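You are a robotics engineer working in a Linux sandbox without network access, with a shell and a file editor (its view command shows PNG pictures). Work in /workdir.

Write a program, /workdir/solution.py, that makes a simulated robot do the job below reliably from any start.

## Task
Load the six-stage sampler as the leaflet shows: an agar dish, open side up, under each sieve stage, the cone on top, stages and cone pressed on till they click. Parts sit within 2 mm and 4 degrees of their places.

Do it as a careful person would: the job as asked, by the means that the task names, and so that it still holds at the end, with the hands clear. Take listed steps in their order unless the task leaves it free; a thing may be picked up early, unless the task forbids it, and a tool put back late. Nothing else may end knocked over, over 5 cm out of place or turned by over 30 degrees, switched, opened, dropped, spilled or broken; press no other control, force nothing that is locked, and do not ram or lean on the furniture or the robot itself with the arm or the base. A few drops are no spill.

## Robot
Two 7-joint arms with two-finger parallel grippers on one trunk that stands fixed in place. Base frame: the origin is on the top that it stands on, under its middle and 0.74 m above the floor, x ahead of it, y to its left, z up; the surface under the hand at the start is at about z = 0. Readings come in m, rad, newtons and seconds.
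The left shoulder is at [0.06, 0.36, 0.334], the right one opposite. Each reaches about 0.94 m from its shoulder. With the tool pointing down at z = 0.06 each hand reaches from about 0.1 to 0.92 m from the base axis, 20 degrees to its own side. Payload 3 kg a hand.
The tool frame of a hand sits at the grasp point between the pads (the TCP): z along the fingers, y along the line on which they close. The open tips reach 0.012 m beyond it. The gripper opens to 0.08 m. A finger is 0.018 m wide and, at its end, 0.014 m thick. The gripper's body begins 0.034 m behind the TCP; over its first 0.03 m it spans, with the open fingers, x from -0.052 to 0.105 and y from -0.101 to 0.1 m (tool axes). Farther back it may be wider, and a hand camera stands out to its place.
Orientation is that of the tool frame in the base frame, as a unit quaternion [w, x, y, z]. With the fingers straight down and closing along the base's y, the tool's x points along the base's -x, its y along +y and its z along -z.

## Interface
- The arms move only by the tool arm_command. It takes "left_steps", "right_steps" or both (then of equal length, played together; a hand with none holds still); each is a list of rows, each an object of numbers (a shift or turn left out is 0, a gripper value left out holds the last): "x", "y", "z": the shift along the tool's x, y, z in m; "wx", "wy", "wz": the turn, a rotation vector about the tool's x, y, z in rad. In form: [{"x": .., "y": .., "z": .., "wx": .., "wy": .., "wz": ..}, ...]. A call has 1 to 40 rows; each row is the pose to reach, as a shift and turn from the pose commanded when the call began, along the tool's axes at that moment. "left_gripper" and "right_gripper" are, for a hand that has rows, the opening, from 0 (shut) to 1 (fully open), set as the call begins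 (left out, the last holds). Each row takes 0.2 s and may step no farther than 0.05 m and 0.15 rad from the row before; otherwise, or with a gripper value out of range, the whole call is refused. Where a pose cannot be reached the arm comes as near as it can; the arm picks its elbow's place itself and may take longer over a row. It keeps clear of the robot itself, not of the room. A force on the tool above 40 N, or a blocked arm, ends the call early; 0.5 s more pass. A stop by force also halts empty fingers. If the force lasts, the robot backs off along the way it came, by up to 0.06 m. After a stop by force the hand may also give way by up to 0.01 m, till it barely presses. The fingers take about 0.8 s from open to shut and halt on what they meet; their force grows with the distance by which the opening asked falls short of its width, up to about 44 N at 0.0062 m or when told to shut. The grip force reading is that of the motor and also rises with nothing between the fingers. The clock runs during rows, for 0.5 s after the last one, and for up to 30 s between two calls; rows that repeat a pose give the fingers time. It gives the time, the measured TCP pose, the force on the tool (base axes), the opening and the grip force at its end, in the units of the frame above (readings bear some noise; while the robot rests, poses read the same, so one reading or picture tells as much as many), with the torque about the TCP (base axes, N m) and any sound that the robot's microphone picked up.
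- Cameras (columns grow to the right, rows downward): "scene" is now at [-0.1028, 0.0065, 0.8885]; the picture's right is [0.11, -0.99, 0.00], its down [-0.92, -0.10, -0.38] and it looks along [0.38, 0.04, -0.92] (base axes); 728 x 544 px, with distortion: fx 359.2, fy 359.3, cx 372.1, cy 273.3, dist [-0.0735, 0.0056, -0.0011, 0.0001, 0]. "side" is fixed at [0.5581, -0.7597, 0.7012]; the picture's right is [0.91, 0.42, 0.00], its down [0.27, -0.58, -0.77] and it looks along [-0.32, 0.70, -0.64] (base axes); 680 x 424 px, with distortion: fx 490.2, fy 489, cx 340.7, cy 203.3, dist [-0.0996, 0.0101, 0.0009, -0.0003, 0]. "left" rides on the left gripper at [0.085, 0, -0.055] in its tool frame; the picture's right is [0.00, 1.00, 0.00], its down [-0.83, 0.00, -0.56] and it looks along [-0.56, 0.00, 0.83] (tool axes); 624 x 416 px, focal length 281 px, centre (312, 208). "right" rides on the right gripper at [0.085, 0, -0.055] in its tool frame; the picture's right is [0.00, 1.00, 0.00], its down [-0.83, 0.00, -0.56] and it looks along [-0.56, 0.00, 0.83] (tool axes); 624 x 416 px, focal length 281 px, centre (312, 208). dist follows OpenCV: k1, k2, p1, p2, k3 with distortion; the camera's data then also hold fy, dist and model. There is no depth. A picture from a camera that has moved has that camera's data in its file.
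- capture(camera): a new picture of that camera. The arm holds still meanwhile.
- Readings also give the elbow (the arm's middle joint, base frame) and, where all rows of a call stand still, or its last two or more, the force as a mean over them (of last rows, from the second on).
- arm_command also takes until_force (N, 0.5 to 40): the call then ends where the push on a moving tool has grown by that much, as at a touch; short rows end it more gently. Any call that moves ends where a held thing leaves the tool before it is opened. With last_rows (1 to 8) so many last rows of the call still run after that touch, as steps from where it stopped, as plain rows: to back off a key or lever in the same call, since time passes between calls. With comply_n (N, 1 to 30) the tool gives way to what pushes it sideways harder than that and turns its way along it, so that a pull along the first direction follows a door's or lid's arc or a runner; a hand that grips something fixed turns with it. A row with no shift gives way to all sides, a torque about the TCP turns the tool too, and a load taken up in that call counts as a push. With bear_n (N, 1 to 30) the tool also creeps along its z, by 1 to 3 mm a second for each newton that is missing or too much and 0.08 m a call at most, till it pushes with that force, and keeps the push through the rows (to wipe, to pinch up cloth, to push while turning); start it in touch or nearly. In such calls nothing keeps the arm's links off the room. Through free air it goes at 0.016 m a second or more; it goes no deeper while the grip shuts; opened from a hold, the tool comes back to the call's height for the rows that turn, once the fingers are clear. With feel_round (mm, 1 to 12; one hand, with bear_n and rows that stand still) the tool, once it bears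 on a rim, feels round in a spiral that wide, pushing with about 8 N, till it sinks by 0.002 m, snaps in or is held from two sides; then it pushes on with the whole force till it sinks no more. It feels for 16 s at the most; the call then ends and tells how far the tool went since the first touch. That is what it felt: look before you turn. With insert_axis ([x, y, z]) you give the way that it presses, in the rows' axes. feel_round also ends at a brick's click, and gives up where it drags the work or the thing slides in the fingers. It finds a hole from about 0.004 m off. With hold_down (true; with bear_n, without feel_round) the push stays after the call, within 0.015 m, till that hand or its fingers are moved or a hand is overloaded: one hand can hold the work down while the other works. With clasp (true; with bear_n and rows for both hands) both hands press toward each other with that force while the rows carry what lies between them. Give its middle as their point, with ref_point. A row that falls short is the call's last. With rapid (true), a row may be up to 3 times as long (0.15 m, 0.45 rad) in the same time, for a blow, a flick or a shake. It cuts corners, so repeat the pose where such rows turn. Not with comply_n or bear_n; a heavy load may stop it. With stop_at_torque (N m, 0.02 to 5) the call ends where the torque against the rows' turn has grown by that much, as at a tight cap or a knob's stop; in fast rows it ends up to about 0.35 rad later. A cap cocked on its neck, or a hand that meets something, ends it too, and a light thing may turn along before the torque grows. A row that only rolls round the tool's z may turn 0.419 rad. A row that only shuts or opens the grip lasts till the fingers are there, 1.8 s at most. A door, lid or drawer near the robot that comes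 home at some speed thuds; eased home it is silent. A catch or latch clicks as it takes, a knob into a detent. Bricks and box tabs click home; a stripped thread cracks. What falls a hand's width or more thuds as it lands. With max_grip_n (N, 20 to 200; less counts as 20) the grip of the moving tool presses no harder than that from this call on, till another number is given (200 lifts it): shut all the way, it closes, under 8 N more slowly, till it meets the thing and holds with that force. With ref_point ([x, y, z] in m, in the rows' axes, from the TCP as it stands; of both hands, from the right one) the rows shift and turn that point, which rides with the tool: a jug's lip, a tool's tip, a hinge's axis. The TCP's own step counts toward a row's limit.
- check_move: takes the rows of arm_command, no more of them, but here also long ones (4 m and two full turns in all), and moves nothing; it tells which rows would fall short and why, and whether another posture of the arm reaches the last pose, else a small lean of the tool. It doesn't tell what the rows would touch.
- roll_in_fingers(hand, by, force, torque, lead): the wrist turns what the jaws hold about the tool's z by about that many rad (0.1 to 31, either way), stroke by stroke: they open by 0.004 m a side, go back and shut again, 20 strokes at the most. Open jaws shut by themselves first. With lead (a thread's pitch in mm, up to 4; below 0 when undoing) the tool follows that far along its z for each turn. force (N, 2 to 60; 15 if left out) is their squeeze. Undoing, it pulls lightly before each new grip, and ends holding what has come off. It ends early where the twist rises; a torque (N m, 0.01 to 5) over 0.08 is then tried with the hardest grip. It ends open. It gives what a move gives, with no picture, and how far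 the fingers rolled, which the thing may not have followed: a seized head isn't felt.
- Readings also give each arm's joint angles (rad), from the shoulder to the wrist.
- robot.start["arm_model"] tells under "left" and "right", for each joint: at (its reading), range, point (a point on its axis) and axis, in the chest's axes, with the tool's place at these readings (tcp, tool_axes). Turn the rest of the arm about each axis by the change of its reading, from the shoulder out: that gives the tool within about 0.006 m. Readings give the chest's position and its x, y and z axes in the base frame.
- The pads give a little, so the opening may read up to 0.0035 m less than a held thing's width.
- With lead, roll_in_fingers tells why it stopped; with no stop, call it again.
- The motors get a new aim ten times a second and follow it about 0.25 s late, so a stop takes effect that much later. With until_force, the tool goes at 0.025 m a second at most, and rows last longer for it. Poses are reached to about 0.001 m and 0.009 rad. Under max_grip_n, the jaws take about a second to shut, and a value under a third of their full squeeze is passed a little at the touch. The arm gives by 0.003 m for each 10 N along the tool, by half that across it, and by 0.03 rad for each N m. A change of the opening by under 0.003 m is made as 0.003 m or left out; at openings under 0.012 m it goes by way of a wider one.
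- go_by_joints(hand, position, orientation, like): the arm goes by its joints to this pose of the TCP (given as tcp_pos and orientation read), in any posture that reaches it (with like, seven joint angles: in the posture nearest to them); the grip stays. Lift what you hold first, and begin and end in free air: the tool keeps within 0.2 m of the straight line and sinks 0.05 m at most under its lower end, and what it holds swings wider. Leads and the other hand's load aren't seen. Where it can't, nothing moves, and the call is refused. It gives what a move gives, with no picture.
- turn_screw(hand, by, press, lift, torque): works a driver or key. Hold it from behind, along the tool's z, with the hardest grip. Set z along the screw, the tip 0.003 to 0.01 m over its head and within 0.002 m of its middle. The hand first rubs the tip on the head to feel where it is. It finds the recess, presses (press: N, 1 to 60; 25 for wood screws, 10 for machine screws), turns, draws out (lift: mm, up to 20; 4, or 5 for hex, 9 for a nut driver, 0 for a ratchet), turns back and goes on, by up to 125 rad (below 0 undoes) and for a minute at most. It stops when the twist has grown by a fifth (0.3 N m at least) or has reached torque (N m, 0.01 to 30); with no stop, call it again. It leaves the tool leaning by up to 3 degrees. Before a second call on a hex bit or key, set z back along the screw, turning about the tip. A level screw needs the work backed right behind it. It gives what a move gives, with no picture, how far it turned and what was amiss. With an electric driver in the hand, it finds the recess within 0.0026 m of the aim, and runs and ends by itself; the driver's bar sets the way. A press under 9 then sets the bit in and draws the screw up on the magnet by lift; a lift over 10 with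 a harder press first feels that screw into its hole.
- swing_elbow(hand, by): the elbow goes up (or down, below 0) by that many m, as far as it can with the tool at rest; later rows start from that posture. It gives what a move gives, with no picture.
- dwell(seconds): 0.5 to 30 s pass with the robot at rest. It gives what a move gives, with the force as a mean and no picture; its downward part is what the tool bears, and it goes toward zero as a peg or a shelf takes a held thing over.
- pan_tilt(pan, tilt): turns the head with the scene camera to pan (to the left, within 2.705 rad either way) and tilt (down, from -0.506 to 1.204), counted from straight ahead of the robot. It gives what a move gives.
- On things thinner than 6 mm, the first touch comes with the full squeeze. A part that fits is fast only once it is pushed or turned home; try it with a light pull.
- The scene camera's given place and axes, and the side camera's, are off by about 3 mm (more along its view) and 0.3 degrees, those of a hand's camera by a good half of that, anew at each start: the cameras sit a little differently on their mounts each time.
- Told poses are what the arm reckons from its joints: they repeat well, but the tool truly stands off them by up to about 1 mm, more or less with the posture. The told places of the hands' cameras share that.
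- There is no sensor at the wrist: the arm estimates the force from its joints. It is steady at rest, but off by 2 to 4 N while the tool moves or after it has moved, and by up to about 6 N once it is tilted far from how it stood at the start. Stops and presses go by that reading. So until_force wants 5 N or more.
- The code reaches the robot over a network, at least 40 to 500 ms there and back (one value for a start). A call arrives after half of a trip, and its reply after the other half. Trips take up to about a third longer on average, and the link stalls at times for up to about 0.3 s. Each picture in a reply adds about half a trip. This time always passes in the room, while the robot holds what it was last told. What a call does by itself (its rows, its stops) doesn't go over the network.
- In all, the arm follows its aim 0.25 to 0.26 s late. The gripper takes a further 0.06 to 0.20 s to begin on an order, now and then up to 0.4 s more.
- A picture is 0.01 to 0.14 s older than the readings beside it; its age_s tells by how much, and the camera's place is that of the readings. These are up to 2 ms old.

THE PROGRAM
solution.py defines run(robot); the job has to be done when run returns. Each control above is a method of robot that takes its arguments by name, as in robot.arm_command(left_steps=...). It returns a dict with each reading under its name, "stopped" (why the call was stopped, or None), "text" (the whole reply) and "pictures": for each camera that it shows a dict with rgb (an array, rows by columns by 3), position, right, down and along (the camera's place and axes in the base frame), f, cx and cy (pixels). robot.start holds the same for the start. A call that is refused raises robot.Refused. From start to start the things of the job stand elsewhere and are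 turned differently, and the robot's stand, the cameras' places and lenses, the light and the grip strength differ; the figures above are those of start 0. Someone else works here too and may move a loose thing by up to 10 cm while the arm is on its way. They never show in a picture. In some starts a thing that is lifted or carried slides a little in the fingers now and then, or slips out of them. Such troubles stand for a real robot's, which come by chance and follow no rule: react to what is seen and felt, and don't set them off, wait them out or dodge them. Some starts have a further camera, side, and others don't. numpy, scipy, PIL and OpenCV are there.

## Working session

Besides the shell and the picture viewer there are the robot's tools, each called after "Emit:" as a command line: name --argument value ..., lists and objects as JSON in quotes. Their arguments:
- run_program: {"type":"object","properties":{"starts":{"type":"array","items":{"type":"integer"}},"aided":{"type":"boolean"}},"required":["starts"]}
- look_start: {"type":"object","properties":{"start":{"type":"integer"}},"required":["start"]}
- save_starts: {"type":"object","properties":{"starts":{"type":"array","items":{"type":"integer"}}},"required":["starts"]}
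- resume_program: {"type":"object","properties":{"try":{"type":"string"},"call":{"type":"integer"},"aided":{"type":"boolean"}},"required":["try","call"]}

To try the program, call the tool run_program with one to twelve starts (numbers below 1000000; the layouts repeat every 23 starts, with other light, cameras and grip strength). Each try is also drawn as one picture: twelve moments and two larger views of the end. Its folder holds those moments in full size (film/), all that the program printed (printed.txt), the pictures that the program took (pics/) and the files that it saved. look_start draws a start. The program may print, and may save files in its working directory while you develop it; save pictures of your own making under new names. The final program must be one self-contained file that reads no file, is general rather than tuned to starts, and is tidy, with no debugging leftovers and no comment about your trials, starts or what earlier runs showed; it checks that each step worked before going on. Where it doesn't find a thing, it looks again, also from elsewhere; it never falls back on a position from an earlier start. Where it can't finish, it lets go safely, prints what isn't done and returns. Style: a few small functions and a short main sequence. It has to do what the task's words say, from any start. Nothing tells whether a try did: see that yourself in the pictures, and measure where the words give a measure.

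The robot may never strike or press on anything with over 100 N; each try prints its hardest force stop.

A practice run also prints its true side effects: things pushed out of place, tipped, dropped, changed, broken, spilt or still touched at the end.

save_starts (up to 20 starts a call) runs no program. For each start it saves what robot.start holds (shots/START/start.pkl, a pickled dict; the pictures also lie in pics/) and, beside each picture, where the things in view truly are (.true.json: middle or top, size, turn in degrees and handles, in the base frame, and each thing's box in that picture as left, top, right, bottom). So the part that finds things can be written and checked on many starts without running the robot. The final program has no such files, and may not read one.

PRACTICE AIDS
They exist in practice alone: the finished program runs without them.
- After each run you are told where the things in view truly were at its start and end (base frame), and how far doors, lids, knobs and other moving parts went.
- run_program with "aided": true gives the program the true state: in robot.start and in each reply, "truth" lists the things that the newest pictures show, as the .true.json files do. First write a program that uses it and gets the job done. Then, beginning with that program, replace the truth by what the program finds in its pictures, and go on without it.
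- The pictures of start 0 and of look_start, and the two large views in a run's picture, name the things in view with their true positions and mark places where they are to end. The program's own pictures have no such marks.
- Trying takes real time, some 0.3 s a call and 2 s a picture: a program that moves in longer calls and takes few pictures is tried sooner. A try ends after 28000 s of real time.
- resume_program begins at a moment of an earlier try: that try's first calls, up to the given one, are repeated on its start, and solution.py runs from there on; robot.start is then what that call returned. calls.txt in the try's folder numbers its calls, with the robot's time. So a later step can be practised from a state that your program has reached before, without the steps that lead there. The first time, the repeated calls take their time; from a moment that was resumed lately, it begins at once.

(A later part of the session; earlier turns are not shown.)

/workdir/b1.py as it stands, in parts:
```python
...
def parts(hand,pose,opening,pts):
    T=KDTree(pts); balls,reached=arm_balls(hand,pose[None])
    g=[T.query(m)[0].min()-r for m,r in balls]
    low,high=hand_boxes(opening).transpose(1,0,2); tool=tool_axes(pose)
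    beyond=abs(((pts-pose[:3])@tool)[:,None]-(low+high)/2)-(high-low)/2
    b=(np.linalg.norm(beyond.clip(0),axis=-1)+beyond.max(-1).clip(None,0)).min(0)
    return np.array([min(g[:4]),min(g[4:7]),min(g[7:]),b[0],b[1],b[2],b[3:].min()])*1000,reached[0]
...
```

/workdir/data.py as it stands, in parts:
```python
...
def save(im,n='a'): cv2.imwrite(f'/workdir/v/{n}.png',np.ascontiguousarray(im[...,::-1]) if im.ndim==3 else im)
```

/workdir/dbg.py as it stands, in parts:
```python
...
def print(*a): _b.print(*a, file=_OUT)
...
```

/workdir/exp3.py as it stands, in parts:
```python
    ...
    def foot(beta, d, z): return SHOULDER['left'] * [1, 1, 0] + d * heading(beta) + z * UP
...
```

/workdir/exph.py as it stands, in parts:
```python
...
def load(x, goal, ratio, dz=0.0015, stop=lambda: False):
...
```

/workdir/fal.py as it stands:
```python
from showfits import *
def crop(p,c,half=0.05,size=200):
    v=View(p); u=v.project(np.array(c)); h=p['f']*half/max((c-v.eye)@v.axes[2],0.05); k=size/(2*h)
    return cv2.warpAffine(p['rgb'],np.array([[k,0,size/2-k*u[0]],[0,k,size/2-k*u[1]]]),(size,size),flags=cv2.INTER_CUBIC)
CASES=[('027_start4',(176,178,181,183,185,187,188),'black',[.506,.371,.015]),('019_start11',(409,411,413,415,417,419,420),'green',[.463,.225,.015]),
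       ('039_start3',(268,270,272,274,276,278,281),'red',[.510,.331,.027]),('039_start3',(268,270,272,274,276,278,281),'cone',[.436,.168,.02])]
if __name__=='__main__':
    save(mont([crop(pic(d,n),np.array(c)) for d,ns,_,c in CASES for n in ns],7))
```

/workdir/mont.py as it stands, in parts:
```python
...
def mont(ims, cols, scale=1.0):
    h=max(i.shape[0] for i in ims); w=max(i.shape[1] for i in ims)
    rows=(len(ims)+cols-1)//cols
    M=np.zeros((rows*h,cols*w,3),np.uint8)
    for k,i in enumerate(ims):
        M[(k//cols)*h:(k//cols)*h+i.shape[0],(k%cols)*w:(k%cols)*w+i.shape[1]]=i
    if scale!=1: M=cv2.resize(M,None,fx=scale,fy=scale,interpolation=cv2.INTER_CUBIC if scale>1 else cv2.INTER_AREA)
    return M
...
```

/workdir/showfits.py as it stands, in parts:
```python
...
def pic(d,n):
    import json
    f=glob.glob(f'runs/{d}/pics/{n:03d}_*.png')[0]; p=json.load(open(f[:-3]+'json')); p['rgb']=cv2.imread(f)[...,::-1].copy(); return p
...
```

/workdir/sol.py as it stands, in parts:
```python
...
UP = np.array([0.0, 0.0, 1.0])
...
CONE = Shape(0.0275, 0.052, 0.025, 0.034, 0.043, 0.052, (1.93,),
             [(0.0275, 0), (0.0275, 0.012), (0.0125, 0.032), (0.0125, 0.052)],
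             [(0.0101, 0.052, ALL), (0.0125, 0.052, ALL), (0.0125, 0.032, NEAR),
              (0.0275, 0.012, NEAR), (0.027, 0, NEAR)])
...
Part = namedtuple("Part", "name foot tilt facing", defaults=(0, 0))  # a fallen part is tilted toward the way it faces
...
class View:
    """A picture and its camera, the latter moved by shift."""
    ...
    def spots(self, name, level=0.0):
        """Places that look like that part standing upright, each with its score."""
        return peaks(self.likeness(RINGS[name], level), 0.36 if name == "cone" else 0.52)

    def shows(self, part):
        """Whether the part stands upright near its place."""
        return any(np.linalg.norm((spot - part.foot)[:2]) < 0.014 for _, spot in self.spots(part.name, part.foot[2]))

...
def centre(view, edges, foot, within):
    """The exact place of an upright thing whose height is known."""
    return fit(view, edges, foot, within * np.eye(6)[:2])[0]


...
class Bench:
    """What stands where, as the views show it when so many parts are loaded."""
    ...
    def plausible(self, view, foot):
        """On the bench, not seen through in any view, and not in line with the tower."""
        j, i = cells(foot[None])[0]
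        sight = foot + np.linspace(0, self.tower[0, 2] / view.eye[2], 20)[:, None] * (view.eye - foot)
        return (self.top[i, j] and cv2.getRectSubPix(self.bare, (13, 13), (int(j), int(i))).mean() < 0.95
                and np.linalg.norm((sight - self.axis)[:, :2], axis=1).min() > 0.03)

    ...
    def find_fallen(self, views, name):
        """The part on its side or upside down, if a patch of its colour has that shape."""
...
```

View /workdir/v/a.png

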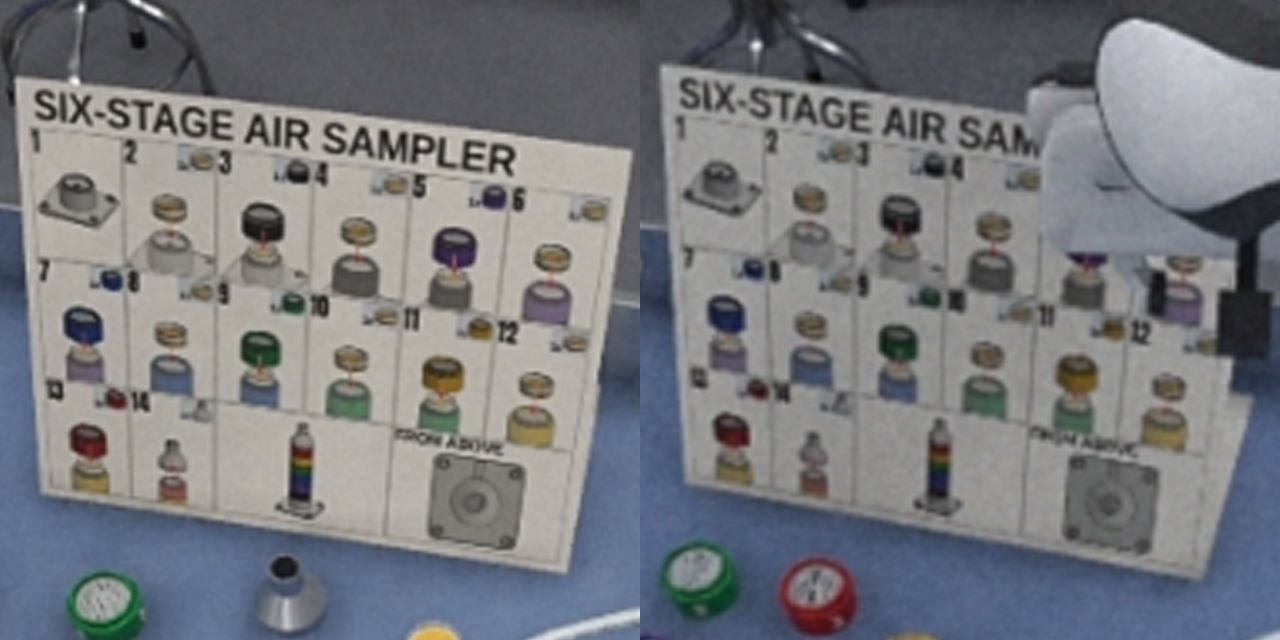

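Emit:
run_program --starts '[81,82,83,84,85,86,87,88,89,90,91]'

```text
start 81: the program ran to its end; ended at 788 s after 612 calls; force stops 0; side effects: none; picture: runs/053_start81/film.png
truly, at the start (base frame, m): small agar dish middle [0.495, -0.326, 0.007], turned -169.0 degrees; small agar dish middle [0.422, -0.043, 0.007], turned 136.0 degrees; small agar dish middle [0.246, -0.159, 0.007], turned -91.0 degrees; small agar dish middle [0.235, -0.097, 0.007], turned -84.0 degrees; small agar dish middle [0.517, -0.2, 0.007], turned -35.0 degrees; small agar dish middle [0.302, -0.464, 0.007], turned 171.0 degrees; sieve stage middle [0.269, 0.459, 0.015], turned -51.0 degrees; sieve stage middle [0.355, 0.161, 0.015], turned -30.0 degrees; sieve stage middle [0.404, 0.406, 0.015], turned 153.0 degrees; sieve stage middle [0.487, 0.292, 0.015], turned -8.0 degrees; sieve stage middle [0.183, 0.266, 0.015], turned -177.0 degrees; sieve stage middle [0.421, 0.045, 0.015], turned 115.0 degrees; inlet cone middle [0.44, 0.128, 0.026], turned -88.0 degrees; leaflet middle [0.672, 0.133, 0.133], turned -89.0 degrees; dish tray middle [0.368, -0.248, 0.005], turned -91.0 degrees
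truly, at the end (base frame, m): small agar dish middle [0.301, 0.008, 0.137], turned -46.0 degrees; small agar dish middle [0.302, 0.007, 0.065], turned -179.0 degrees; small agar dish middle [0.301, 0.007, 0.089], turned -38.0 degrees; small agar dish middle [0.301, 0.008, 0.041], turned -65.0 degrees; small agar dish middle [0.301, 0.007, 0.113], turned 37.0 degrees; small agar dish middle [0.301, 0.008, 0.162], turned -108.0 degrees; sieve stage middle [0.301, 0.008, 0.049], turned -124.0 degrees; sieve stage middle [0.301, 0.008, 0.073], turned 9.0 degrees; sieve stage middle [0.301, 0.008, 0.097], turned 90.0 degrees; sieve stage middle [0.301, 0.008, 0.121], turned -54.0 degrees; sieve stage middle [0.301, 0.008, 0.146], turned 165.0 degrees; sieve stage middle [0.301, 0.008, 0.17], turned -165.0 degrees; inlet cone middle [0.301, 0.008, 0.205], turned -113.0 degrees; dish tray middle [0.368, -0.248, 0.005], turned -91.0 degrees
Another try with the dish part: the fingers did not close on it.
The sampler is loaded.

start 82: the program ran to its end; ended at 803 s after 638 calls; force stops 0; side effects: none; picture: runs/053_start82/film.png
truly, at the start (base frame, m): small agar dish middle [0.149, 0.03, 0.007], turned -168.0 degrees; small agar dish middle [0.476, -0.139, 0.007], turned 141.0 degrees; small agar dish middle [0.339, -0.31, 0.007], turned -73.0 degrees; small agar dish middle [0.239, 0.031, 0.007], turned -154.0 degrees; small agar dish middle [0.325, -0.081, 0.011], turned 56.0 degrees; small agar dish middle [0.154, -0.17, 0.007], turned 70.0 degrees; sieve stage middle [0.481, 0.287, 0.015], turned -10.0 degrees; sieve stage middle [0.49, 0.468, 0.015], turned 161.0 degrees; sieve stage middle [0.201, 0.279, 0.015], turned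 -61.0 degrees; sieve stage middle [0.275, 0.362, 0.015], turned -167.0 degrees; sieve stage middle [0.152, 0.526, 0.015], turned -125.0 degrees; sieve stage middle [0.222, 0.178, 0.015], turned -70.0 degrees; inlet cone middle [0.535, -0.07, 0.026], turned -13.0 degrees; leaflet middle [0.676, 0.37, 0.133], turned -91.0 degrees; dish tray middle [0.356, -0.079, 0.005], turned -97.0 degrees
truly, at the end (base frame, m): small agar dish middle [0.317, 0.182, 0.065], turned -172.0 degrees; small agar dish middle [0.316, 0.181, 0.113], turned 90.0 degrees; small agar dish middle [0.316, 0.182, 0.161], turned -19.0 degrees; small agar dish middle [0.317, 0.181, 0.041], turned -170.0 degrees; small agar dish middle [0.316, 0.181, 0.089], turned 40.0 degrees; sieve stage middle [0.316, 0.182, 0.049], turned -35.0 degrees; sieve stage middle [0.316, 0.182, 0.073], turned 112.0 degrees; sieve stage middle [0.316, 0.182, 0.097], turned -117.0 degrees; sieve stage middle [0.316, 0.182, 0.121], turned 158.0 degrees; sieve stage middle [0.316, 0.182, 0.145], turned 138.0 degrees; sieve stage middle [0.316, 0.182, 0.169], turned -10.0 degrees; inlet cone middle [0.316, 0.182, 0.205], turned -83.0 degrees
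Another try with the dish part: the left arm did not arrive (stopped in row 9 (left hand): the held thing left the tool; the commanded pose is now the measured one).
Another try with the dish part: it is not where it was looked for.
The sampler is loaded.

start 83: the program ran to its end; ended at 934 s after 668 calls; force stops 0; side effects: none; picture: runs/053_start83/film.png
truly, at the start (base frame, m): small agar dish middle [0.329, -0.265, 0.007], turned 67.0 degrees; small agar dish middle [0.411, -0.283, 0.007], turned -37.0 degrees; small agar dish middle [0.149, 0.053, 0.007], turned 16.0 degrees; small agar dish middle [0.373, 0.085, 0.007], turned -36.0 degrees; small agar dish middle [0.488, -0.053, 0.007], turned -122.0 degrees; small agar dish middle [0.111, -0.198, 0.007], turned 131.0 degrees; sieve stage middle [0.417, 0.372, 0.015], turned 46.0 degrees; sieve stage middle [0.324, 0.405, 0.015], turned -146.0 degrees; sieve stage middle [0.406, 0.583, 0.015], turned 43.0 degrees; sieve stage middle [0.439, 0.456, 0.015], turned -178.0 degrees; sieve stage middle [0.172, 0.298, 0.015], turned 88.0 degrees; sieve stage middle [0.232, 0.573, 0.015], turned 77.0 degrees; inlet cone middle [0.463, 0.267, 0.026], turned -47.0 degrees; leaflet middle [0.634, 0.359, 0.133], turned -91.0 degrees
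truly, at the end (base frame, m): small agar dish middle [0.28, 0.165, 0.137], turned 55.0 degrees; small agar dish middle [0.28, 0.165, 0.161], turned -8.0 degrees; small agar dish middle [0.281, 0.165, 0.065], turned 6.0 degrees; small agar dish middle [0.281, 0.165, 0.041], turned 7.0 degrees; small agar dish middle [0.281, 0.165, 0.089], turned -39.0 degrees; sieve stage middle [0.281, 0.165, 0.049], turned 62.0 degrees; sieve stage middle [0.281, 0.165, 0.073], turned -160.0 degrees; sieve stage middle [0.281, 0.165, 0.097], turned -31.0 degrees; sieve stage middle [0.281, 0.165, 0.121], turned 160.0 degrees; sieve stage middle [0.281, 0.165, 0.145], turned 94.0 degrees; sieve stage middle [0.281, 0.165, 0.17], turned -16.0 degrees; inlet cone middle [0.281, 0.165, 0.205], turned -75.0 degrees; leaflet middle [0.634, 0.359, 0.133], turned -91.0 degrees
Another try with the purple part: it is not where it was looked for.
The sampler is loaded.

start 84: the program ran to its end; ended at 834 s after 624 calls; force stops 0; side effects: none; picture: runs/053_start84/film.png
truly, at the start (base frame, m): small agar dish middle [0.193, -0.19, 0.007], turned 162.0 degrees; small agar dish middle [0.502, -0.055, 0.007], turned -54.0 degrees; small agar dish middle [0.577, 0.005, 0.007], turned -172.0 degrees; small agar dish middle [0.4, -0.037, 0.011], turned -7.0 degrees; small agar dish middle [0.396, -0.323, 0.007], turned -158.0 degrees; small agar dish middle [0.486, -0.213, 0.007], turned -40.0 degrees; sieve stage middle [0.359, 0.36, 0.015], turned -16.0 degrees; sieve stage middle [0.19, 0.014, 0.015], turned 146.0 degrees; sieve stage middle [0.232, 0.323, 0.015], turned -146.0 degrees; sieve stage middle [0.32, 0.223, 0.015], turned -174.0 degrees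; sieve stage middle [0.294, 0.447, 0.015], turned -123.0 degrees; sieve stage middle [0.35, 0.051, 0.015], turned 151.0 degrees; inlet cone middle [0.119, 0.135, 0.026], turned -31.0 degrees; leaflet middle [0.602, 0.277, 0.133], turned -85.0 degrees; dish tray middle [0.358, -0.146, 0.005], turned -86.0 degrees
truly, at the end (base frame, m): small agar dish middle [0.271, 0.103, 0.089], turned -172.0 degrees; small agar dish middle [0.27, 0.103, 0.065], turned -23.0 degrees; small agar dish middle [0.269, 0.104, 0.113], turned -77.0 degrees; small agar dish middle [0.27, 0.104, 0.041], turned 44.0 degrees; small agar dish middle [0.269, 0.103, 0.161], turned -30.0 degrees; small agar dish middle [0.27, 0.104, 0.137], turned 84.0 degrees; sieve stage middle [0.27, 0.103, 0.049], turned -4.0 degrees; sieve stage middle [0.27, 0.103, 0.073], turned 149.0 degrees; sieve stage middle [0.27, 0.103, 0.097], turned -166.0 degrees; sieve stage middle [0.27, 0.103, 0.121], turned -145.0 degrees; sieve stage middle [0.27, 0.103, 0.145], turned 114.0 degrees; sieve stage middle [0.27, 0.103, 0.169], turned 102.0 degrees; inlet cone middle [0.27, 0.103, 0.205], turned -32.0 degrees; leaflet middle [0.602, 0.277, 0.133], turned -85.0 degrees
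Another try with the black part: the fingers did not close on it.
The sampler is loaded.

start 85: the program ran to its end; ended at 831 s after 675 calls; force stops 0; side effects: none; picture: runs/053_start85/film.png
truly, at the start (base frame, m): small agar dish middle [0.136, -0.058, 0.007], turned 30.0 degrees; small agar dish middle [0.188, 0.148, 0.007], turned 10.0 degrees; small agar dish middle [0.347, 0.132, 0.007], turned -46.0 degrees; small agar dish middle [0.449, -0.141, 0.007], turned 107.0 degrees; small agar dish middle [0.569, 0.097, 0.007], turned 149.0 degrees; small agar dish middle [0.172, 0.06, 0.007], turned -16.0 degrees; sieve stage middle [0.443, 0.564, 0.015], turned 122.0 degrees; sieve stage middle [0.171, 0.259, 0.015], turned 70.0 degrees; sieve stage middle [0.151, 0.553, 0.015], turned -128.0 degrees; sieve stage middle [0.343, 0.514, 0.015], turned 136.0 degrees; sieve stage middle [0.309, 0.332, 0.015], turned 26.0 degrees; sieve stage middle [0.456, 0.349, 0.015], turned -71.0 degrees; inlet cone middle [0.439, 0.242, 0.026], turned -172.0 degrees; leaflet middle [0.641, 0.397, 0.133], turned -92.0 degrees; dish tray middle [0.333, -0.053, 0.005], turned -96.0 degrees
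truly, at the end (base frame, m): small agar dish middle [0.291, 0.208, 0.137], turned 68.0 degrees; small agar dish middle [0.291, 0.208, 0.065], turned 2.0 degrees; small agar dish middle [0.291, 0.208, 0.041], turned -16.0 degrees; small agar dish middle [0.291, 0.208, 0.161], turned -113.0 degrees; small agar dish middle [0.291, 0.208, 0.113], turned 175.0 degrees; small agar dish middle [0.291, 0.208, 0.089], turned -23.0 degrees; sieve stage middle [0.291, 0.208, 0.049], turned 61.0 degrees; sieve stage middle [0.291, 0.208, 0.073], turned 6.0 degrees; sieve stage middle [0.291, 0.208, 0.097], turned 133.0 degrees; sieve stage middle [0.291, 0.208, 0.121], turned 74.0 degrees; sieve stage middle [0.291, 0.208, 0.145], turned -27.0 degrees; sieve stage middle [0.291, 0.208, 0.169], turned -137.0 degrees; inlet cone middle [0.291, 0.208, 0.205], turned 172.0 degrees; leaflet middle [0.641, 0.397, 0.133], turned -92.0 degrees
Another try with the purple part: the right arm did not arrive (out of reach).
Another try with the purple part: the right arm did not arrive (out of reach).
The sampler is loaded.

start 86: the program ran to its end; ended at 855 s after 650 calls; force stops 0; side effects: none; picture: runs/053_start86/film.png
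truly, at the start (base frame, m): small agar dish middle [0.397, -0.149, 0.011], turned 176.0 degrees; small agar dish middle [0.202, -0.088, 0.007], turned -52.0 degrees; small agar dish middle [0.476, -0.12, 0.007], turned -73.0 degrees; small agar dish middle [0.409, 0.244, 0.007], turned -160.0 degrees; small agar dish middle [0.136, 0.052, 0.007], turned -121.0 degrees; small agar dish middle [0.291, -0.107, 0.011], turned 111.0 degrees; sieve stage middle [0.162, 0.588, 0.015], turned -82.0 degrees; sieve stage middle [0.382, 0.318, 0.015], turned -72.0 degrees; sieve stage middle [0.318, 0.599, 0.015], turned -76.0 degrees; sieve stage middle [0.3, 0.479, 0.015], turned -7.0 degrees; sieve stage middle [0.171, 0.281, 0.015], turned -4.0 degrees; sieve stage middle [0.333, 0.395, 0.015], turned -170.0 degrees; inlet cone middle [0.398, 0.123, 0.026], turned 114.0 degrees; leaflet middle [0.593, 0.369, 0.133], turned -90.0 degrees; dish tray middle [0.355, -0.072, 0.005], turned -88.0 degrees
truly, at the end (base frame, m): small agar dish middle [0.255, 0.183, 0.137], turned -112.0 degrees; small agar dish middle [0.255, 0.182, 0.089], turned -27.0 degrees; small agar dish middle [0.255, 0.182, 0.161], turned 54.0 degrees; small agar dish middle [0.254, 0.183, 0.041], turned -89.0 degrees; small agar dish middle [0.256, 0.182, 0.065], turned -131.0 degrees; small agar dish middle [0.255, 0.182, 0.113], turned 175.0 degrees; sieve stage middle [0.255, 0.182, 0.049], turned 169.0 degrees; sieve stage middle [0.255, 0.182, 0.073], turned -107.0 degrees; sieve stage middle [0.255, 0.182, 0.097], turned -161.0 degrees; sieve stage middle [0.255, 0.182, 0.121], turned -111.0 degrees; sieve stage middle [0.255, 0.182, 0.145], turned -28.0 degrees; sieve stage middle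 [0.255, 0.182, 0.169], turned 140.0 degrees; inlet cone middle [0.255, 0.182, 0.204], turned 107.0 degrees; leaflet middle [0.593, 0.369, 0.133], turned -90.0 degrees
The sampler is loaded.

start 87: the program ran to its end; ended at 876 s after 584 calls; force stops 0; side effects: none; picture: runs/053_start87/film.png
truly, at the start (base frame, m): small agar dish middle [0.427, 0.097, 0.007], turned 161.0 degrees; small agar dish middle [0.247, -0.097, 0.011], turned 163.0 degrees; small agar dish middle [0.337, -0.438, 0.007], turned -86.0 degrees; small agar dish middle [0.6, -0.047, 0.007], turned -161.0 degrees; small agar dish middle [0.282, -0.257, 0.011], turned 46.0 degrees; small agar dish middle [0.446, -0.042, 0.007], turned -138.0 degrees; sieve stage middle [0.103, 0.207, 0.015], turned 64.0 degrees; sieve stage middle [0.258, 0.19, 0.015], turned 60.0 degrees; sieve stage middle [0.372, 0.44, 0.015], turned -137.0 degrees; sieve stage middle [0.328, 0.334, 0.015], turned 46.0 degrees; sieve stage middle [0.158, 0.063, 0.015], turned -72.0 degrees; sieve stage middle [0.42, 0.304, 0.015], turned -99.0 degrees; inlet cone middle [0.363, 0.21, 0.026], turned -119.0 degrees; leaflet middle [0.634, 0.232, 0.133], turned -88.0 degrees; dish tray middle [0.312, -0.203, 0.005], turned -87.0 degrees
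truly, at the end (base frame, m): small agar dish middle [0.282, 0.047, 0.065], turned -175.0 degrees; small agar dish middle [0.282, 0.048, 0.041], turned 153.0 degrees; small agar dish middle [0.282, 0.047, 0.162], turned -1.0 degrees; small agar dish middle [0.282, 0.047, 0.137], turned -170.0 degrees; small agar dish middle [0.282, 0.047, 0.113], turned 70.0 degrees; small agar dish middle [0.282, 0.048, 0.089], turned -116.0 degrees; sieve stage middle [0.282, 0.047, 0.049], turned 101.0 degrees; sieve stage middle [0.282, 0.047, 0.073], turned 69.0 degrees; sieve stage middle [0.282, 0.047, 0.097], turned 155.0 degrees; sieve stage middle [0.282, 0.047, 0.121], turned 40.0 degrees; sieve stage middle [0.282, 0.047, 0.146], turned -11.0 degrees; sieve stage middle [0.282, 0.047, 0.17], turned -162.0 degrees; inlet cone middle [0.282, 0.047, 0.205], turned -147.0 degrees
Another try with the dish part: the right arm did not arrive (stopped in row 9 (right hand): the held thing left the tool; the commanded pose is now the measured one).
Another try with the dish part: it is not where it was looked for.
The sampler is loaded.

start 88: the program ran to its end; ended at 740 s after 567 calls; force stops 0; side effects: none; picture: runs/053_start88/film.png
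truly, at the start (base frame, m): small agar dish middle [0.285, -0.272, 0.011], turned -101.0 degrees; small agar dish middle [0.351, -0.19, 0.011], turned -65.0 degrees; small agar dish middle [0.329, -0.38, 0.011], turned 179.0 degrees; small agar dish middle [0.476, -0.189, 0.007], turned -152.0 degrees; small agar dish middle [0.455, 0.017, 0.007], turned 157.0 degrees; small agar dish middle [0.142, -0.156, 0.007], turned 173.0 degrees; sieve stage middle [0.425, 0.386, 0.015], turned -150.0 degrees; sieve stage middle [0.441, 0.155, 0.015], turned 130.0 degrees; sieve stage middle [0.333, 0.226, 0.015], turned 51.0 degrees; sieve stage middle [0.293, 0.096, 0.015], turned 105.0 degrees; sieve stage middle [0.145, 0.061, 0.015], turned -85.0 degrees; sieve stage middle [0.243, 0.289, 0.015], turned -47.0 degrees; inlet cone middle [0.086, 0.196, 0.026], turned -169.0 degrees; leaflet middle [0.602, 0.121, 0.133], turned -93.0 degrees; dish tray middle [0.315, -0.289, 0.005], turned -95.0 degrees
truly, at the end (base frame, m): small agar dish middle [0.256, -0.012, 0.113], turned -39.0 degrees; small agar dish middle [0.256, -0.013, 0.089], turned -94.0 degrees; small agar dish middle [0.255, -0.012, 0.162], turned -39.0 degrees; small agar dish middle [0.255, -0.013, 0.137], turned -113.0 degrees; small agar dish middle [0.256, -0.012, 0.065], turned 109.0 degrees; sieve stage middle [0.255, -0.012, 0.049], turned 161.0 degrees; sieve stage middle [0.255, -0.012, 0.073], turned 96.0 degrees; sieve stage middle [0.255, -0.012, 0.097], turned 6.0 degrees; sieve stage middle [0.255, -0.012, 0.121], turned 128.0 degrees; sieve stage middle [0.255, -0.012, 0.146], turned -111.0 degrees; sieve stage middle [0.255, -0.012, 0.17], turned -89.0 degrees; inlet cone middle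 [0.255, -0.012, 0.205], turned -147.0 degrees; dish tray middle [0.315, -0.289, 0.005], turned -95.0 degrees
The sampler is loaded.

start 89: the program ran to its end; ended at 718 s after 584 calls; force stops 0; side effects: none; picture: runs/053_start89/film.png
truly, at the start (base frame, m): small agar dish middle [0.165, 0.161, 0.007], turned -157.0 degrees; small agar dish middle [0.322, 0.007, 0.011], turned 6.0 degrees; small agar dish middle [0.477, -0.05, 0.007], turned 115.0 degrees; small agar dish middle [0.155, 0.03, 0.007], turned 124.0 degrees; small agar dish middle [0.309, -0.155, 0.011], turned -114.0 degrees; small agar dish middle [0.241, 0.126, 0.007], turned -64.0 degrees; sieve stage middle [0.405, 0.435, 0.015], turned 77.0 degrees; sieve stage middle [0.364, 0.537, 0.015], turned 57.0 degrees; sieve stage middle [0.501, 0.523, 0.015], turned 85.0 degrees; sieve stage middle [0.196, 0.66, 0.015], turned 147.0 degrees; sieve stage middle [0.202, 0.506, 0.015], turned -117.0 degrees; sieve stage middle [0.39, 0.139, 0.015], turned 37.0 degrees; inlet cone middle [0.352, 0.309, 0.026], turned -27.0 degrees; leaflet middle [0.654, 0.304, 0.133], turned -94.0 degrees; dish tray middle [0.333, -0.052, 0.005], turned -95.0 degrees
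truly, at the end (base frame, m): small agar dish middle [0.284, 0.209, 0.065], turned -159.0 degrees; small agar dish middle [0.284, 0.208, 0.089], turned 81.0 degrees; small agar dish middle [0.283, 0.207, 0.137], turned -154.0 degrees; small agar dish middle [0.284, 0.208, 0.113], turned 124.0 degrees; small agar dish middle [0.284, 0.209, 0.161], turned -136.0 degrees; small agar dish middle [0.283, 0.208, 0.041], turned -125.0 degrees; sieve stage middle [0.284, 0.208, 0.049], turned 30.0 degrees; sieve stage middle [0.284, 0.208, 0.073], turned -8.0 degrees; sieve stage middle [0.284, 0.208, 0.097], turned -60.0 degrees; sieve stage middle [0.284, 0.208, 0.121], turned 48.0 degrees; sieve stage middle [0.284, 0.208, 0.145], turned 163.0 degrees; sieve stage middle [0.284, 0.208, 0.17], turned 96.0 degrees; inlet cone middle [0.284, 0.208, 0.205], turned -59.0 degrees
Another try with the blue part: it is not where it was looked for.
The sampler is loaded.

start 90: the program ran to its end; ended at 1718 s after 1005 calls; force stops 0; side effects: none; picture: runs/053_start90/film.png
truly, at the start (base frame, m): small agar dish middle [0.43, -0.005, 0.011], turned 161.0 degrees; small agar dish middle [0.127, -0.188, 0.007], turned -64.0 degrees; small agar dish middle [0.411, -0.105, 0.011], turned 9.0 degrees; small agar dish middle [0.504, 0.029, 0.007], turned -16.0 degrees; small agar dish middle [0.107, 0.015, 0.007], turned 63.0 degrees; small agar dish middle [0.463, -0.216, 0.011], turned -35.0 degrees; sieve stage middle [0.354, 0.284, 0.015], turned 162.0 degrees; sieve stage middle [0.452, 0.191, 0.015], turned -135.0 degrees; sieve stage middle [0.33, 0.448, 0.015], turned 3.0 degrees; sieve stage middle [0.256, 0.398, 0.015], turned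 -156.0 degrees; sieve stage middle [0.252, 0.6, 0.015], turned -132.0 degrees; sieve stage middle [0.262, 0.263, 0.015], turned -126.0 degrees; inlet cone middle [0.454, 0.302, 0.026], turned 73.0 degrees; leaflet middle [0.629, 0.331, 0.133], turned -80.0 degrees; dish tray middle [0.388, -0.119, 0.005], turned -84.0 degrees
truly, at the end (base frame, m): small agar dish middle [0.293, 0.128, 0.041], turned 178.0 degrees; small agar dish middle [0.293, 0.129, 0.137], turned -29.0 degrees; small agar dish middle [0.293, 0.129, 0.113], turned 81.0 degrees; small agar dish middle [0.293, 0.129, 0.089], turned 16.0 degrees; small agar dish middle [0.293, 0.129, 0.065], turned 131.0 degrees; small agar dish middle [0.293, 0.129, 0.161], turned -68.0 degrees; sieve stage middle [0.293, 0.128, 0.049], turned 160.0 degrees; sieve stage middle [0.293, 0.128, 0.073], turned -105.0 degrees; sieve stage middle [0.293, 0.128, 0.097], turned -62.0 degrees; sieve stage middle [0.293, 0.128, 0.121], turned 145.0 degrees; sieve stage middle [0.293, 0.128, 0.145], turned 132.0 degrees; sieve stage middle [0.293, 0.128, 0.17], turned -154.0 degrees; inlet cone middle [0.442, 0.276, 0.021], turned -110.0 degrees; leaflet middle [0.629, 0.331, 0.133], turned -80.0 degrees
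Another try with the blue part: it left the fingers.
Another try with the blue part: it is not where it was looked for.
Another try with the dish part: the left arm did not arrive (stopped in row 5 (left hand): the held thing left the tool; the commanded pose is now the measured one).
Another try with the dish part: it is not where it was looked for.
Another try with the red part: the right arm did not arrive (stopped in row 4 (right hand): the held thing left the tool; the commanded pose is now the measured one).
Another try with the red part: it is not where it was looked for.
Another try with the cone part: the left arm did not arrive (stopped in row 1 (left hand): the held thing left the tool; the commanded pose is now the measured one).
Another try with the cone part: it is not where it was looked for.
Another try with the cone part: it is not where it was looked for.
Another try with the cone part: the fingers did not close on it.
Another try with the cone part: the hand met something on its way down.
Another try with the cone part: it is not where it was looked for.
Another try with the cone part: the fingers did not close on it.
Another try with the cone part: it is not where it was looked for.
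Another try with the cone part: it is not where it was looked for.
Another try with the cone part: it is not where it was looked for.
Another try with the cone part: it is not where it was looked for.
Another try with the cone part: it is not where it was looked for.
Another try with the cone part: it is not where it was looked for.
Another try with the cone part: it is not where it was looked for.
Not loaded: cone; it failed too often.

start 91: the program ran to its end; ended at 1049 s after 767 calls; force stops 0; side effects: none; picture: runs/053_start91/film.png
truly, at the start (base frame, m): small agar dish middle [0.311, -0.048, 0.007], turned 123.0 degrees; small agar dish middle [0.25, -0.433, 0.007], turned 133.0 degrees; small agar dish middle [0.503, -0.081, 0.007], turned 89.0 degrees; small agar dish middle [0.377, 0.078, 0.007], turned -172.0 degrees; small agar dish middle [0.06, -0.084, 0.007], turned 117.0 degrees; small agar dish middle [0.312, -0.159, 0.011], turned -81.0 degrees; sieve stage middle [0.283, 0.115, 0.015], turned 19.0 degrees; sieve stage middle [0.215, 0.376, 0.015], turned 82.0 degrees; sieve stage middle [0.327, 0.203, 0.015], turned -172.0 degrees; sieve stage middle [0.37, 0.299, 0.015], turned -119.0 degrees; sieve stage middle [0.089, 0.119, 0.015], turned -160.0 degrees; sieve stage middle [0.22, 0.288, 0.015], turned -34.0 degrees; inlet cone middle [0.06, 0.224, 0.026], turned 30.0 degrees; leaflet middle [0.544, 0.188, 0.133], turned -84.0 degrees
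truly, at the end (base frame, m): small agar dish middle [0.186, 0.022, 0.041], turned 164.0 degrees; small agar dish middle [0.186, 0.022, 0.162], turned -135.0 degrees; small agar dish middle [0.186, 0.022, 0.137], turned -136.0 degrees; small agar dish middle [0.186, 0.022, 0.089], turned -147.0 degrees; small agar dish middle [0.186, 0.021, 0.065], turned 102.0 degrees; small agar dish middle [0.186, 0.021, 0.113], turned -97.0 degrees; sieve stage middle [0.186, 0.022, 0.049], turned 1.0 degrees; sieve stage middle [0.186, 0.022, 0.073], turned -10.0 degrees; sieve stage middle [0.186, 0.022, 0.097], turned 158.0 degrees; sieve stage middle [0.186, 0.022, 0.121], turned -176.0 degrees; sieve stage middle [0.186, 0.022, 0.146], turned 139.0 degrees; sieve stage middle [0.186, 0.022, 0.17], turned -99.0 degrees; inlet cone middle [0.186, 0.022, 0.205], turned 51.0 degrees
Another try with the purple part: it left the fingers.
Another try with the purple part: it is not where it was looked for.
Another try with the yellow part: the right arm did not arrive (stopped in row 8 (right hand): the held thing left the tool; the commanded pose is now the measured one).
Another try with the yellow part: it is not where it was looked for.
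Another try with the cone part: the left arm did not arrive (stopped in row 4 (left hand): the held thing left the tool; the commanded pose is now the measured one).
Another try with the cone part: it is not where it was looked for.
The sampler is loaded.
```

```bash
cd /workdir && cmp sol.py solution.py && ls runs/053_start90/pics | grep png | sort -n | tail -100 | sed 's/.png//;s/_left/L/;s/_right/R/;s/_scene/S/' | tr '\n' ' '; python - <<'E'
from fal import *
import json
out=[]
for d,c in (('053_start82',[.316,.182,.137]),('053_start83',[.281,.165,.113]),('053_start88',[.255,-.012,.041])):
    c=np.array(c); L=[]
    for f in glob.glob(f'runs/{d}/pics/*.json'):
        p=json.load(open(f)); r=c-np.array(p['position']); n=int(f.split('/')[-1].split('_')[0])
        if np.linalg.norm(r)<0.21 and r@np.array(p['along'])/np.linalg.norm(r)>0.85 and View(pic(d,n)).shows(Part('dish',c-0.007*UP)): L.append(n)
    L.sort(); print(d,L)
    nx=sorted(int(f.split('/')[-1].split('_')[0]) for f in glob.glob(f'runs/{d}/pics/*.json') if np.linalg.norm((c-json.load(open(f))['position'])[:2])<0.1 and np.linalg.norm(c-json.load(open(f))['position'])<0.22)
    nx=[n for n in nx if n>L[0]][0]
    out+=[crop(pic(d,n),c,0.07,200) for n in (L[0],nx)]
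save(mont(out,6))
E
```

```text
804L 811L 812R 813S 815L 817L 819L 821R 823R 825R 826S 828L 830L 832L 834R 836R 838R 839S 845R 850L 851R 852S 858R 869L 870R 871S 873L 875L 877L 879R 881R 883R 884S 890R 895L 896R 897S 899L 901L 903L 905R 907R 909R 910S 912L 914L 916L 918R 920R 922R 923S 929L 934L 935R 936S 942L 947L 948R 949S 951L 953L 955L 957R 959R 961R 962S 970R 975L 976R 977S 979L 981L 983L 985R 987R 989R 990S 992L 994L 996L 998R 1000R 1002R 1003S 1009L 1014L 1015R 1016S 1022L 1027L 1028R 1029S 1031L 1033L 1035L 1037R 1039R 1041R 1042S 1048L 053_start82 [198, 274, 401, 476, 507, 572]
053_start83 [284, 465, 470, 494, 541, 604, 637]
053_start88 [13, 37, 113, 123, 155, 234, 315]
```

View /workdir/v/a.png

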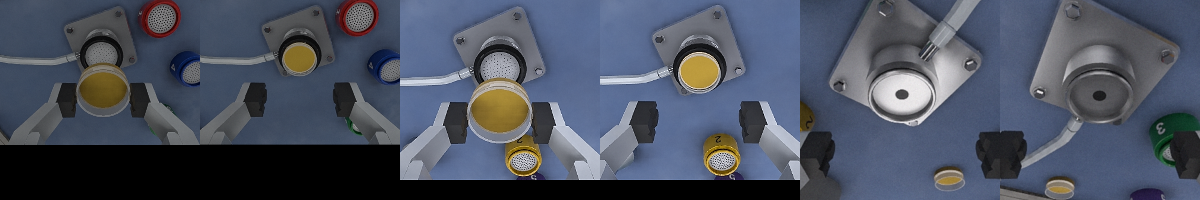

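```bash
cd /workdir && python - <<'E'
from fal import *
import json
out=[]
for d,c in (('053_start82',[.316,.182,.137]),('053_start83',[.281,.165,.113]),('053_start88',[.255,-.012,.041])):
    c=np.array(c)
    nx=sorted(int(f.split('/')[-1].split('_')[0]) for f in glob.glob(f'runs/{d}/pics/*.json') if np.linalg.norm((c-json.load(open(f))['position'])[:2])<0.1 and np.linalg.norm(c-json.load(open(f))['position'])<0.25)
    lo={'82':476,'83':465,'88':113}[d[-2:]]
    nx=[n for n in nx if n>=lo][:3]; print(d,nx)
    out+=[crop(pic(d,n),c+0.02*UP,0.07,200) for n in nx]
save(mont(out,3))
out=[crop(pic('053_start90',n),np.array([.442,.276,.021]),0.09,200) for n in (815,817,819,821,823,825,826,845,858,873,875,877,879,881,883,884,890,929,942,970,1009,1022,1035,1048)]
cv2.imwrite('v/b.png',mont(out,6)[...,::-1])
E
```

```text
053_start82 [476, 507, 562]
053_start83 [465, 470, 494]
053_start88 [113, 123, 155]
```

View /workdir/v/a.png

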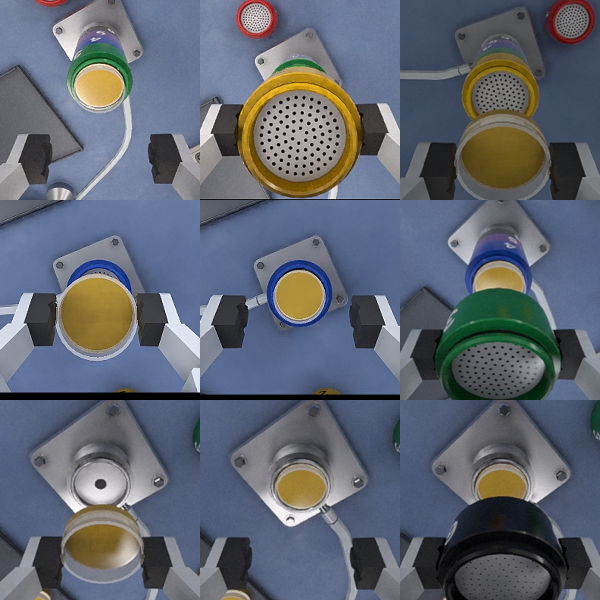

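View /workdir/v/b.png

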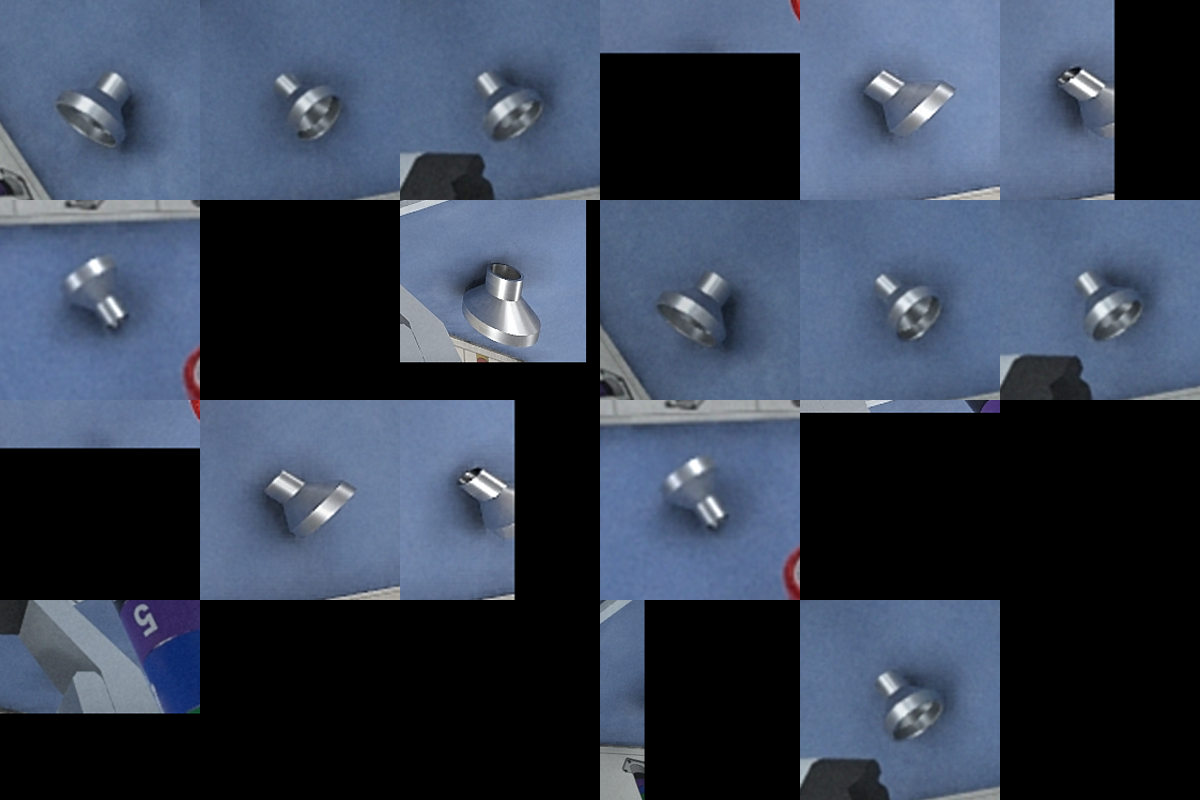

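```bash
cd /workdir && cat > t2.py <<'E'
from fal import *
import json
d='053_start90'
_l=sol.lying
def l(*a):
    r=_l(*a); print('   ',round(float(r[0]),2),r[1].name,r[1].foot*1000,round(r[1].tilt,2),round(r[1].facing,2)); return r
sol.lying=l
out=[]
for n in (804,845,858,890,929,942,970,1009,1022,1048):
    p=pic(d,n); R=np.array([p['right'],p['down'],p['along']]); T=R.T@np.array([[0,1,0],[-.83,0,-.56],[-.56,0,.83]])
    tcp=np.array(p['position'])-T@[.085,0,-.055]; print(n,tcp*1000,T[:,2]); out.append(cv2.resize(p['rgb'],(240,160),interpolation=cv2.INTER_AREA))
save(mont(out,5))
for ns in ((811,812,813),(815,817,819,821,823,825,826),(850,851,852),(873,875,877,879,881,883,884)):
    V=[View(pic(d,n)) for n in ns]; b=Bench(V,12)
    print(ns,[(p.name,p.foot[:2],round(p.tilt,1)) for p in b.parts])
    print([[(round(float(s),2),f[:2]) for s,f in v.spots('cone') if b.plausible(v,f)] for v in V])
    if b.parts and not b.parts[0].tilt: b.parts=[]; b.find_fallen(V,'cone')
    print('true'); l(V,'cone',np.array([.44,.27,0]),1.93)
E
python t2.py
```

```text
804 [433.63 259.99  78.23] [-0.18 -0.24 -0.96]
845 [317.32 -13.77 111.71] [-0.11  0.11 -0.99]
858 [449.64 -14.01 108.87] [ 0.  0. -1.]
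890 [ 322.44 -147.52  111.17] [-0.11 -0.09 -0.99]
929 [ 328.12 -140.83  109.3 ] [ 0.   -0.01 -1.  ]
942 [299.95 -28.04 108.25] [ 0.01  0.   -1.  ]
970 [ 320.93 -105.68  111.16] [ 0.24 -0.16 -0.96]
1009 [317.5  -15.14 110.48] [ 0.11  0.09 -0.99]
1022 [452.11 -13.93 108.53] [-0.    0.01 -1.  ]
1048 [ 324.2  -142.86  110.2 ] [ 0. -0. -1.]
(811, 812, 813) [('cone', array([ 0.45, -0.01]), 0)]
[[], [(0.42, array([ 0.45, -0.01])), (0.38, array([ 0.32, -0.02]))], []]
    0.33 cone [453.22   6.76   4.  ] 1.93 0.99
    0.28 cone [352.82  -1.45   4.  ] 1.93 1.05
    0.33 cone [294.52 -63.79   4.  ] 1.93 -2.89
    0.34 cone [429.71 266.26   0.  ] 1.93 -2.27
true
    0.34 cone [429.76 266.31   0.  ] 1.93 -2.26
(815, 817, 819, 821, 823, 825, 826) [('cone', array([ 0.31, -0.01]), 0)]
[[], [(0.43, array([ 0.32, -0.13])), (0.42, array([ 0.32, -0.07])), (0.41, array([ 0.32, -0.04])), (0.41, array([ 0.32, -0.1 ])), (0.38, array([ 0.31, -0.01]))], [], [], [(0.48, array([ 0.31, -0.01])), (0.43, array([ 0.32, -0.14])), (0.41, array([ 0.32, -0.11]))], [(0.43, array([ 0.45, -0.01])), (0.38, array([ 0.3 , -0.02]))], [(0.38, array([-0.08,  0.03]))]]
    0.39 cone [430.37 265.24   0.  ] 1.93 3.83
    0.35 cone [463.71  -7.07   4.  ] 1.93 0.19
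    0.37 cone [ 314.23 -226.1     4.  ] 1.93 -3.07
    0.34 cone [ 474.59 -227.23    4.  ] 1.93 -1.02
true
    0.39 cone [430.3  265.35   0.  ] 1.93 -2.45
(850, 851, 852) [('cone', array([ 0.45, -0.01]), 0)]
[[], [(0.4, array([ 0.45, -0.01])), (0.38, array([ 0.35, -0.02]))], [(0.36, array([-0.08,  0.03]))]]
    0.33 cone [452.88   5.4    4.  ] 1.93 0.99
    0.31 cone [418.28   5.12   4.  ] 1.93 2.22
    0.33 cone [295.56 -69.82   4.  ] 1.93 -2.87
    0.35 cone [428.07 268.08   0.  ] 1.93 3.96
true
    0.35 cone [428.04 268.18   0.  ] 1.93 -2.33
(873, 875, 877, 879, 881, 883, 884) [('cone', array([ 0.31, -0.01]), 0)]
[[], [(0.45, array([ 0.32, -0.07])), (0.44, array([ 0.33, -0.14])), (0.4, array([ 0.32, -0.1 ]))], [], [], [(0.5, array([ 0.31, -0.01])), (0.47, array([ 0.32, -0.15])), (0.42, array([ 0.32, -0.11])), (0.37, array([ 0.31, -0.08]))], [(0.38, array([ 0.32, -0.02])), (0.37, array([ 0.45, -0.01]))], [(0.37, array([-0.08,  0.03]))]]
    0.4 cone [429.25 265.71   0.  ] 1.93 3.86
    0.34 cone [ 473.48 -228.81    4.  ] 1.93 -0.37
    0.37 cone [ 313.57 -225.64    4.  ] 1.93 3.22
    0.34 cone [464.2  -10.29   4.  ] 1.93 0.1
true
    0.4 cone [429.25 265.58   0.  ] 1.93 -2.42
```

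View /workdir/v/a.png

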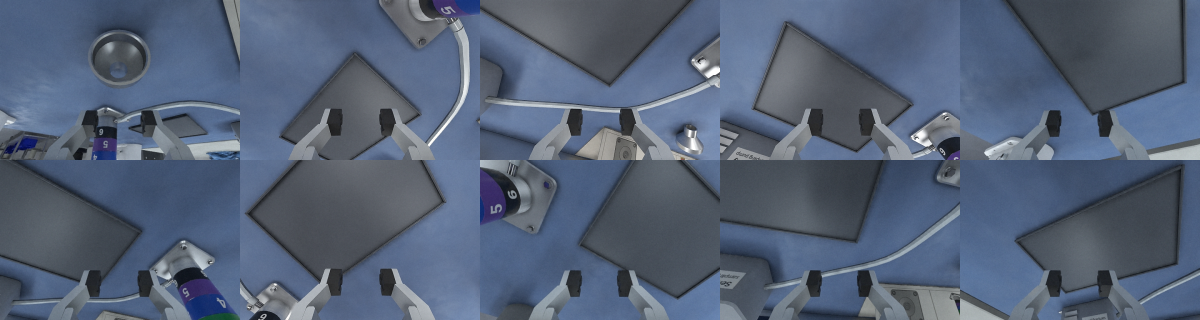

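```bash
cd /workdir && ls runs/053_start90/pics | grep png | sort -n | tail -150 | head -52 | sed 's/.png//;s/_left/L/;s/_right/R/;s/_scene/S/' | tr '\n' ' '; cat > cones.py <<'E'
from fal import *
import json
def plist(d): return sorted((int(f.split('/')[-1].split('_')[0]),f.split('_')[-1][:-5],json.load(open(f))) for f in glob.glob(f'runs/{d}/pics/*.json') if '/000_' not in f)
def tcp(p):
    R=np.array([p['right'],p['down'],p['along']]); T=R.T@np.array([[0,1,0],[-.83,0,-.56],[-.56,0,.83]]); return np.array(p['position'])-T@[.085,0,-.055]
if __name__=='__main__':
    D=[]
    for d in sorted(x[5:] for x in glob.glob('runs/05[23]_*')+glob.glob('runs/04[49]_*')+glob.glob('runs/050_*')):
        if d[-2:] in ('90','91','64','46','61','50','80'): continue
        L=plist(d); i=max(k for k,x in enumerate(L[:-3 if d<'052' else None]) if x[1]=='scene')
        close=L[i+1]; t=tcp(close[2]); f=centre(View(pic(d,close[0])),CONE.edges,t*[1,1,0],0.014)
        D.append((d,[x[0] for x in L[i-2:i+1]],close[0],f))
    pickle.dump(D,open('cones.pkl','wb')); print(len(D))
    print([(n,c,tcp(p)*1000) for n,c,p in plist('053_start90') if 690<n<810 and c!='scene' and p['position'][2]<0.4])
E
python cones.py
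```

```text
579S 585R 595R 605R 610L 611R 613S 619R 633L 634R 635S 641L 646L 647R 648S 654R 663R 686L 687R 689S 695L 711L 712R 713S 719L 724L 725R 726S 732L 737L 738R 739S 741L 743L 745L 747R 749R 751R 752S 758R 769L 770R 771S 773L 775L 777L 779R 781R 783R 784S 804L 811L 36
[(695, 'left', array([454.87, 300.55, 106.81])), (719, 'left', array([293.3 , 129.18, 285.84])), (732, 'left', array([350.5 , -22.49, 108.62])), (758, 'right', array([316.05, -15.74, 109.64])), (804, 'left', array([433.63, 259.99,  78.23]))]
```

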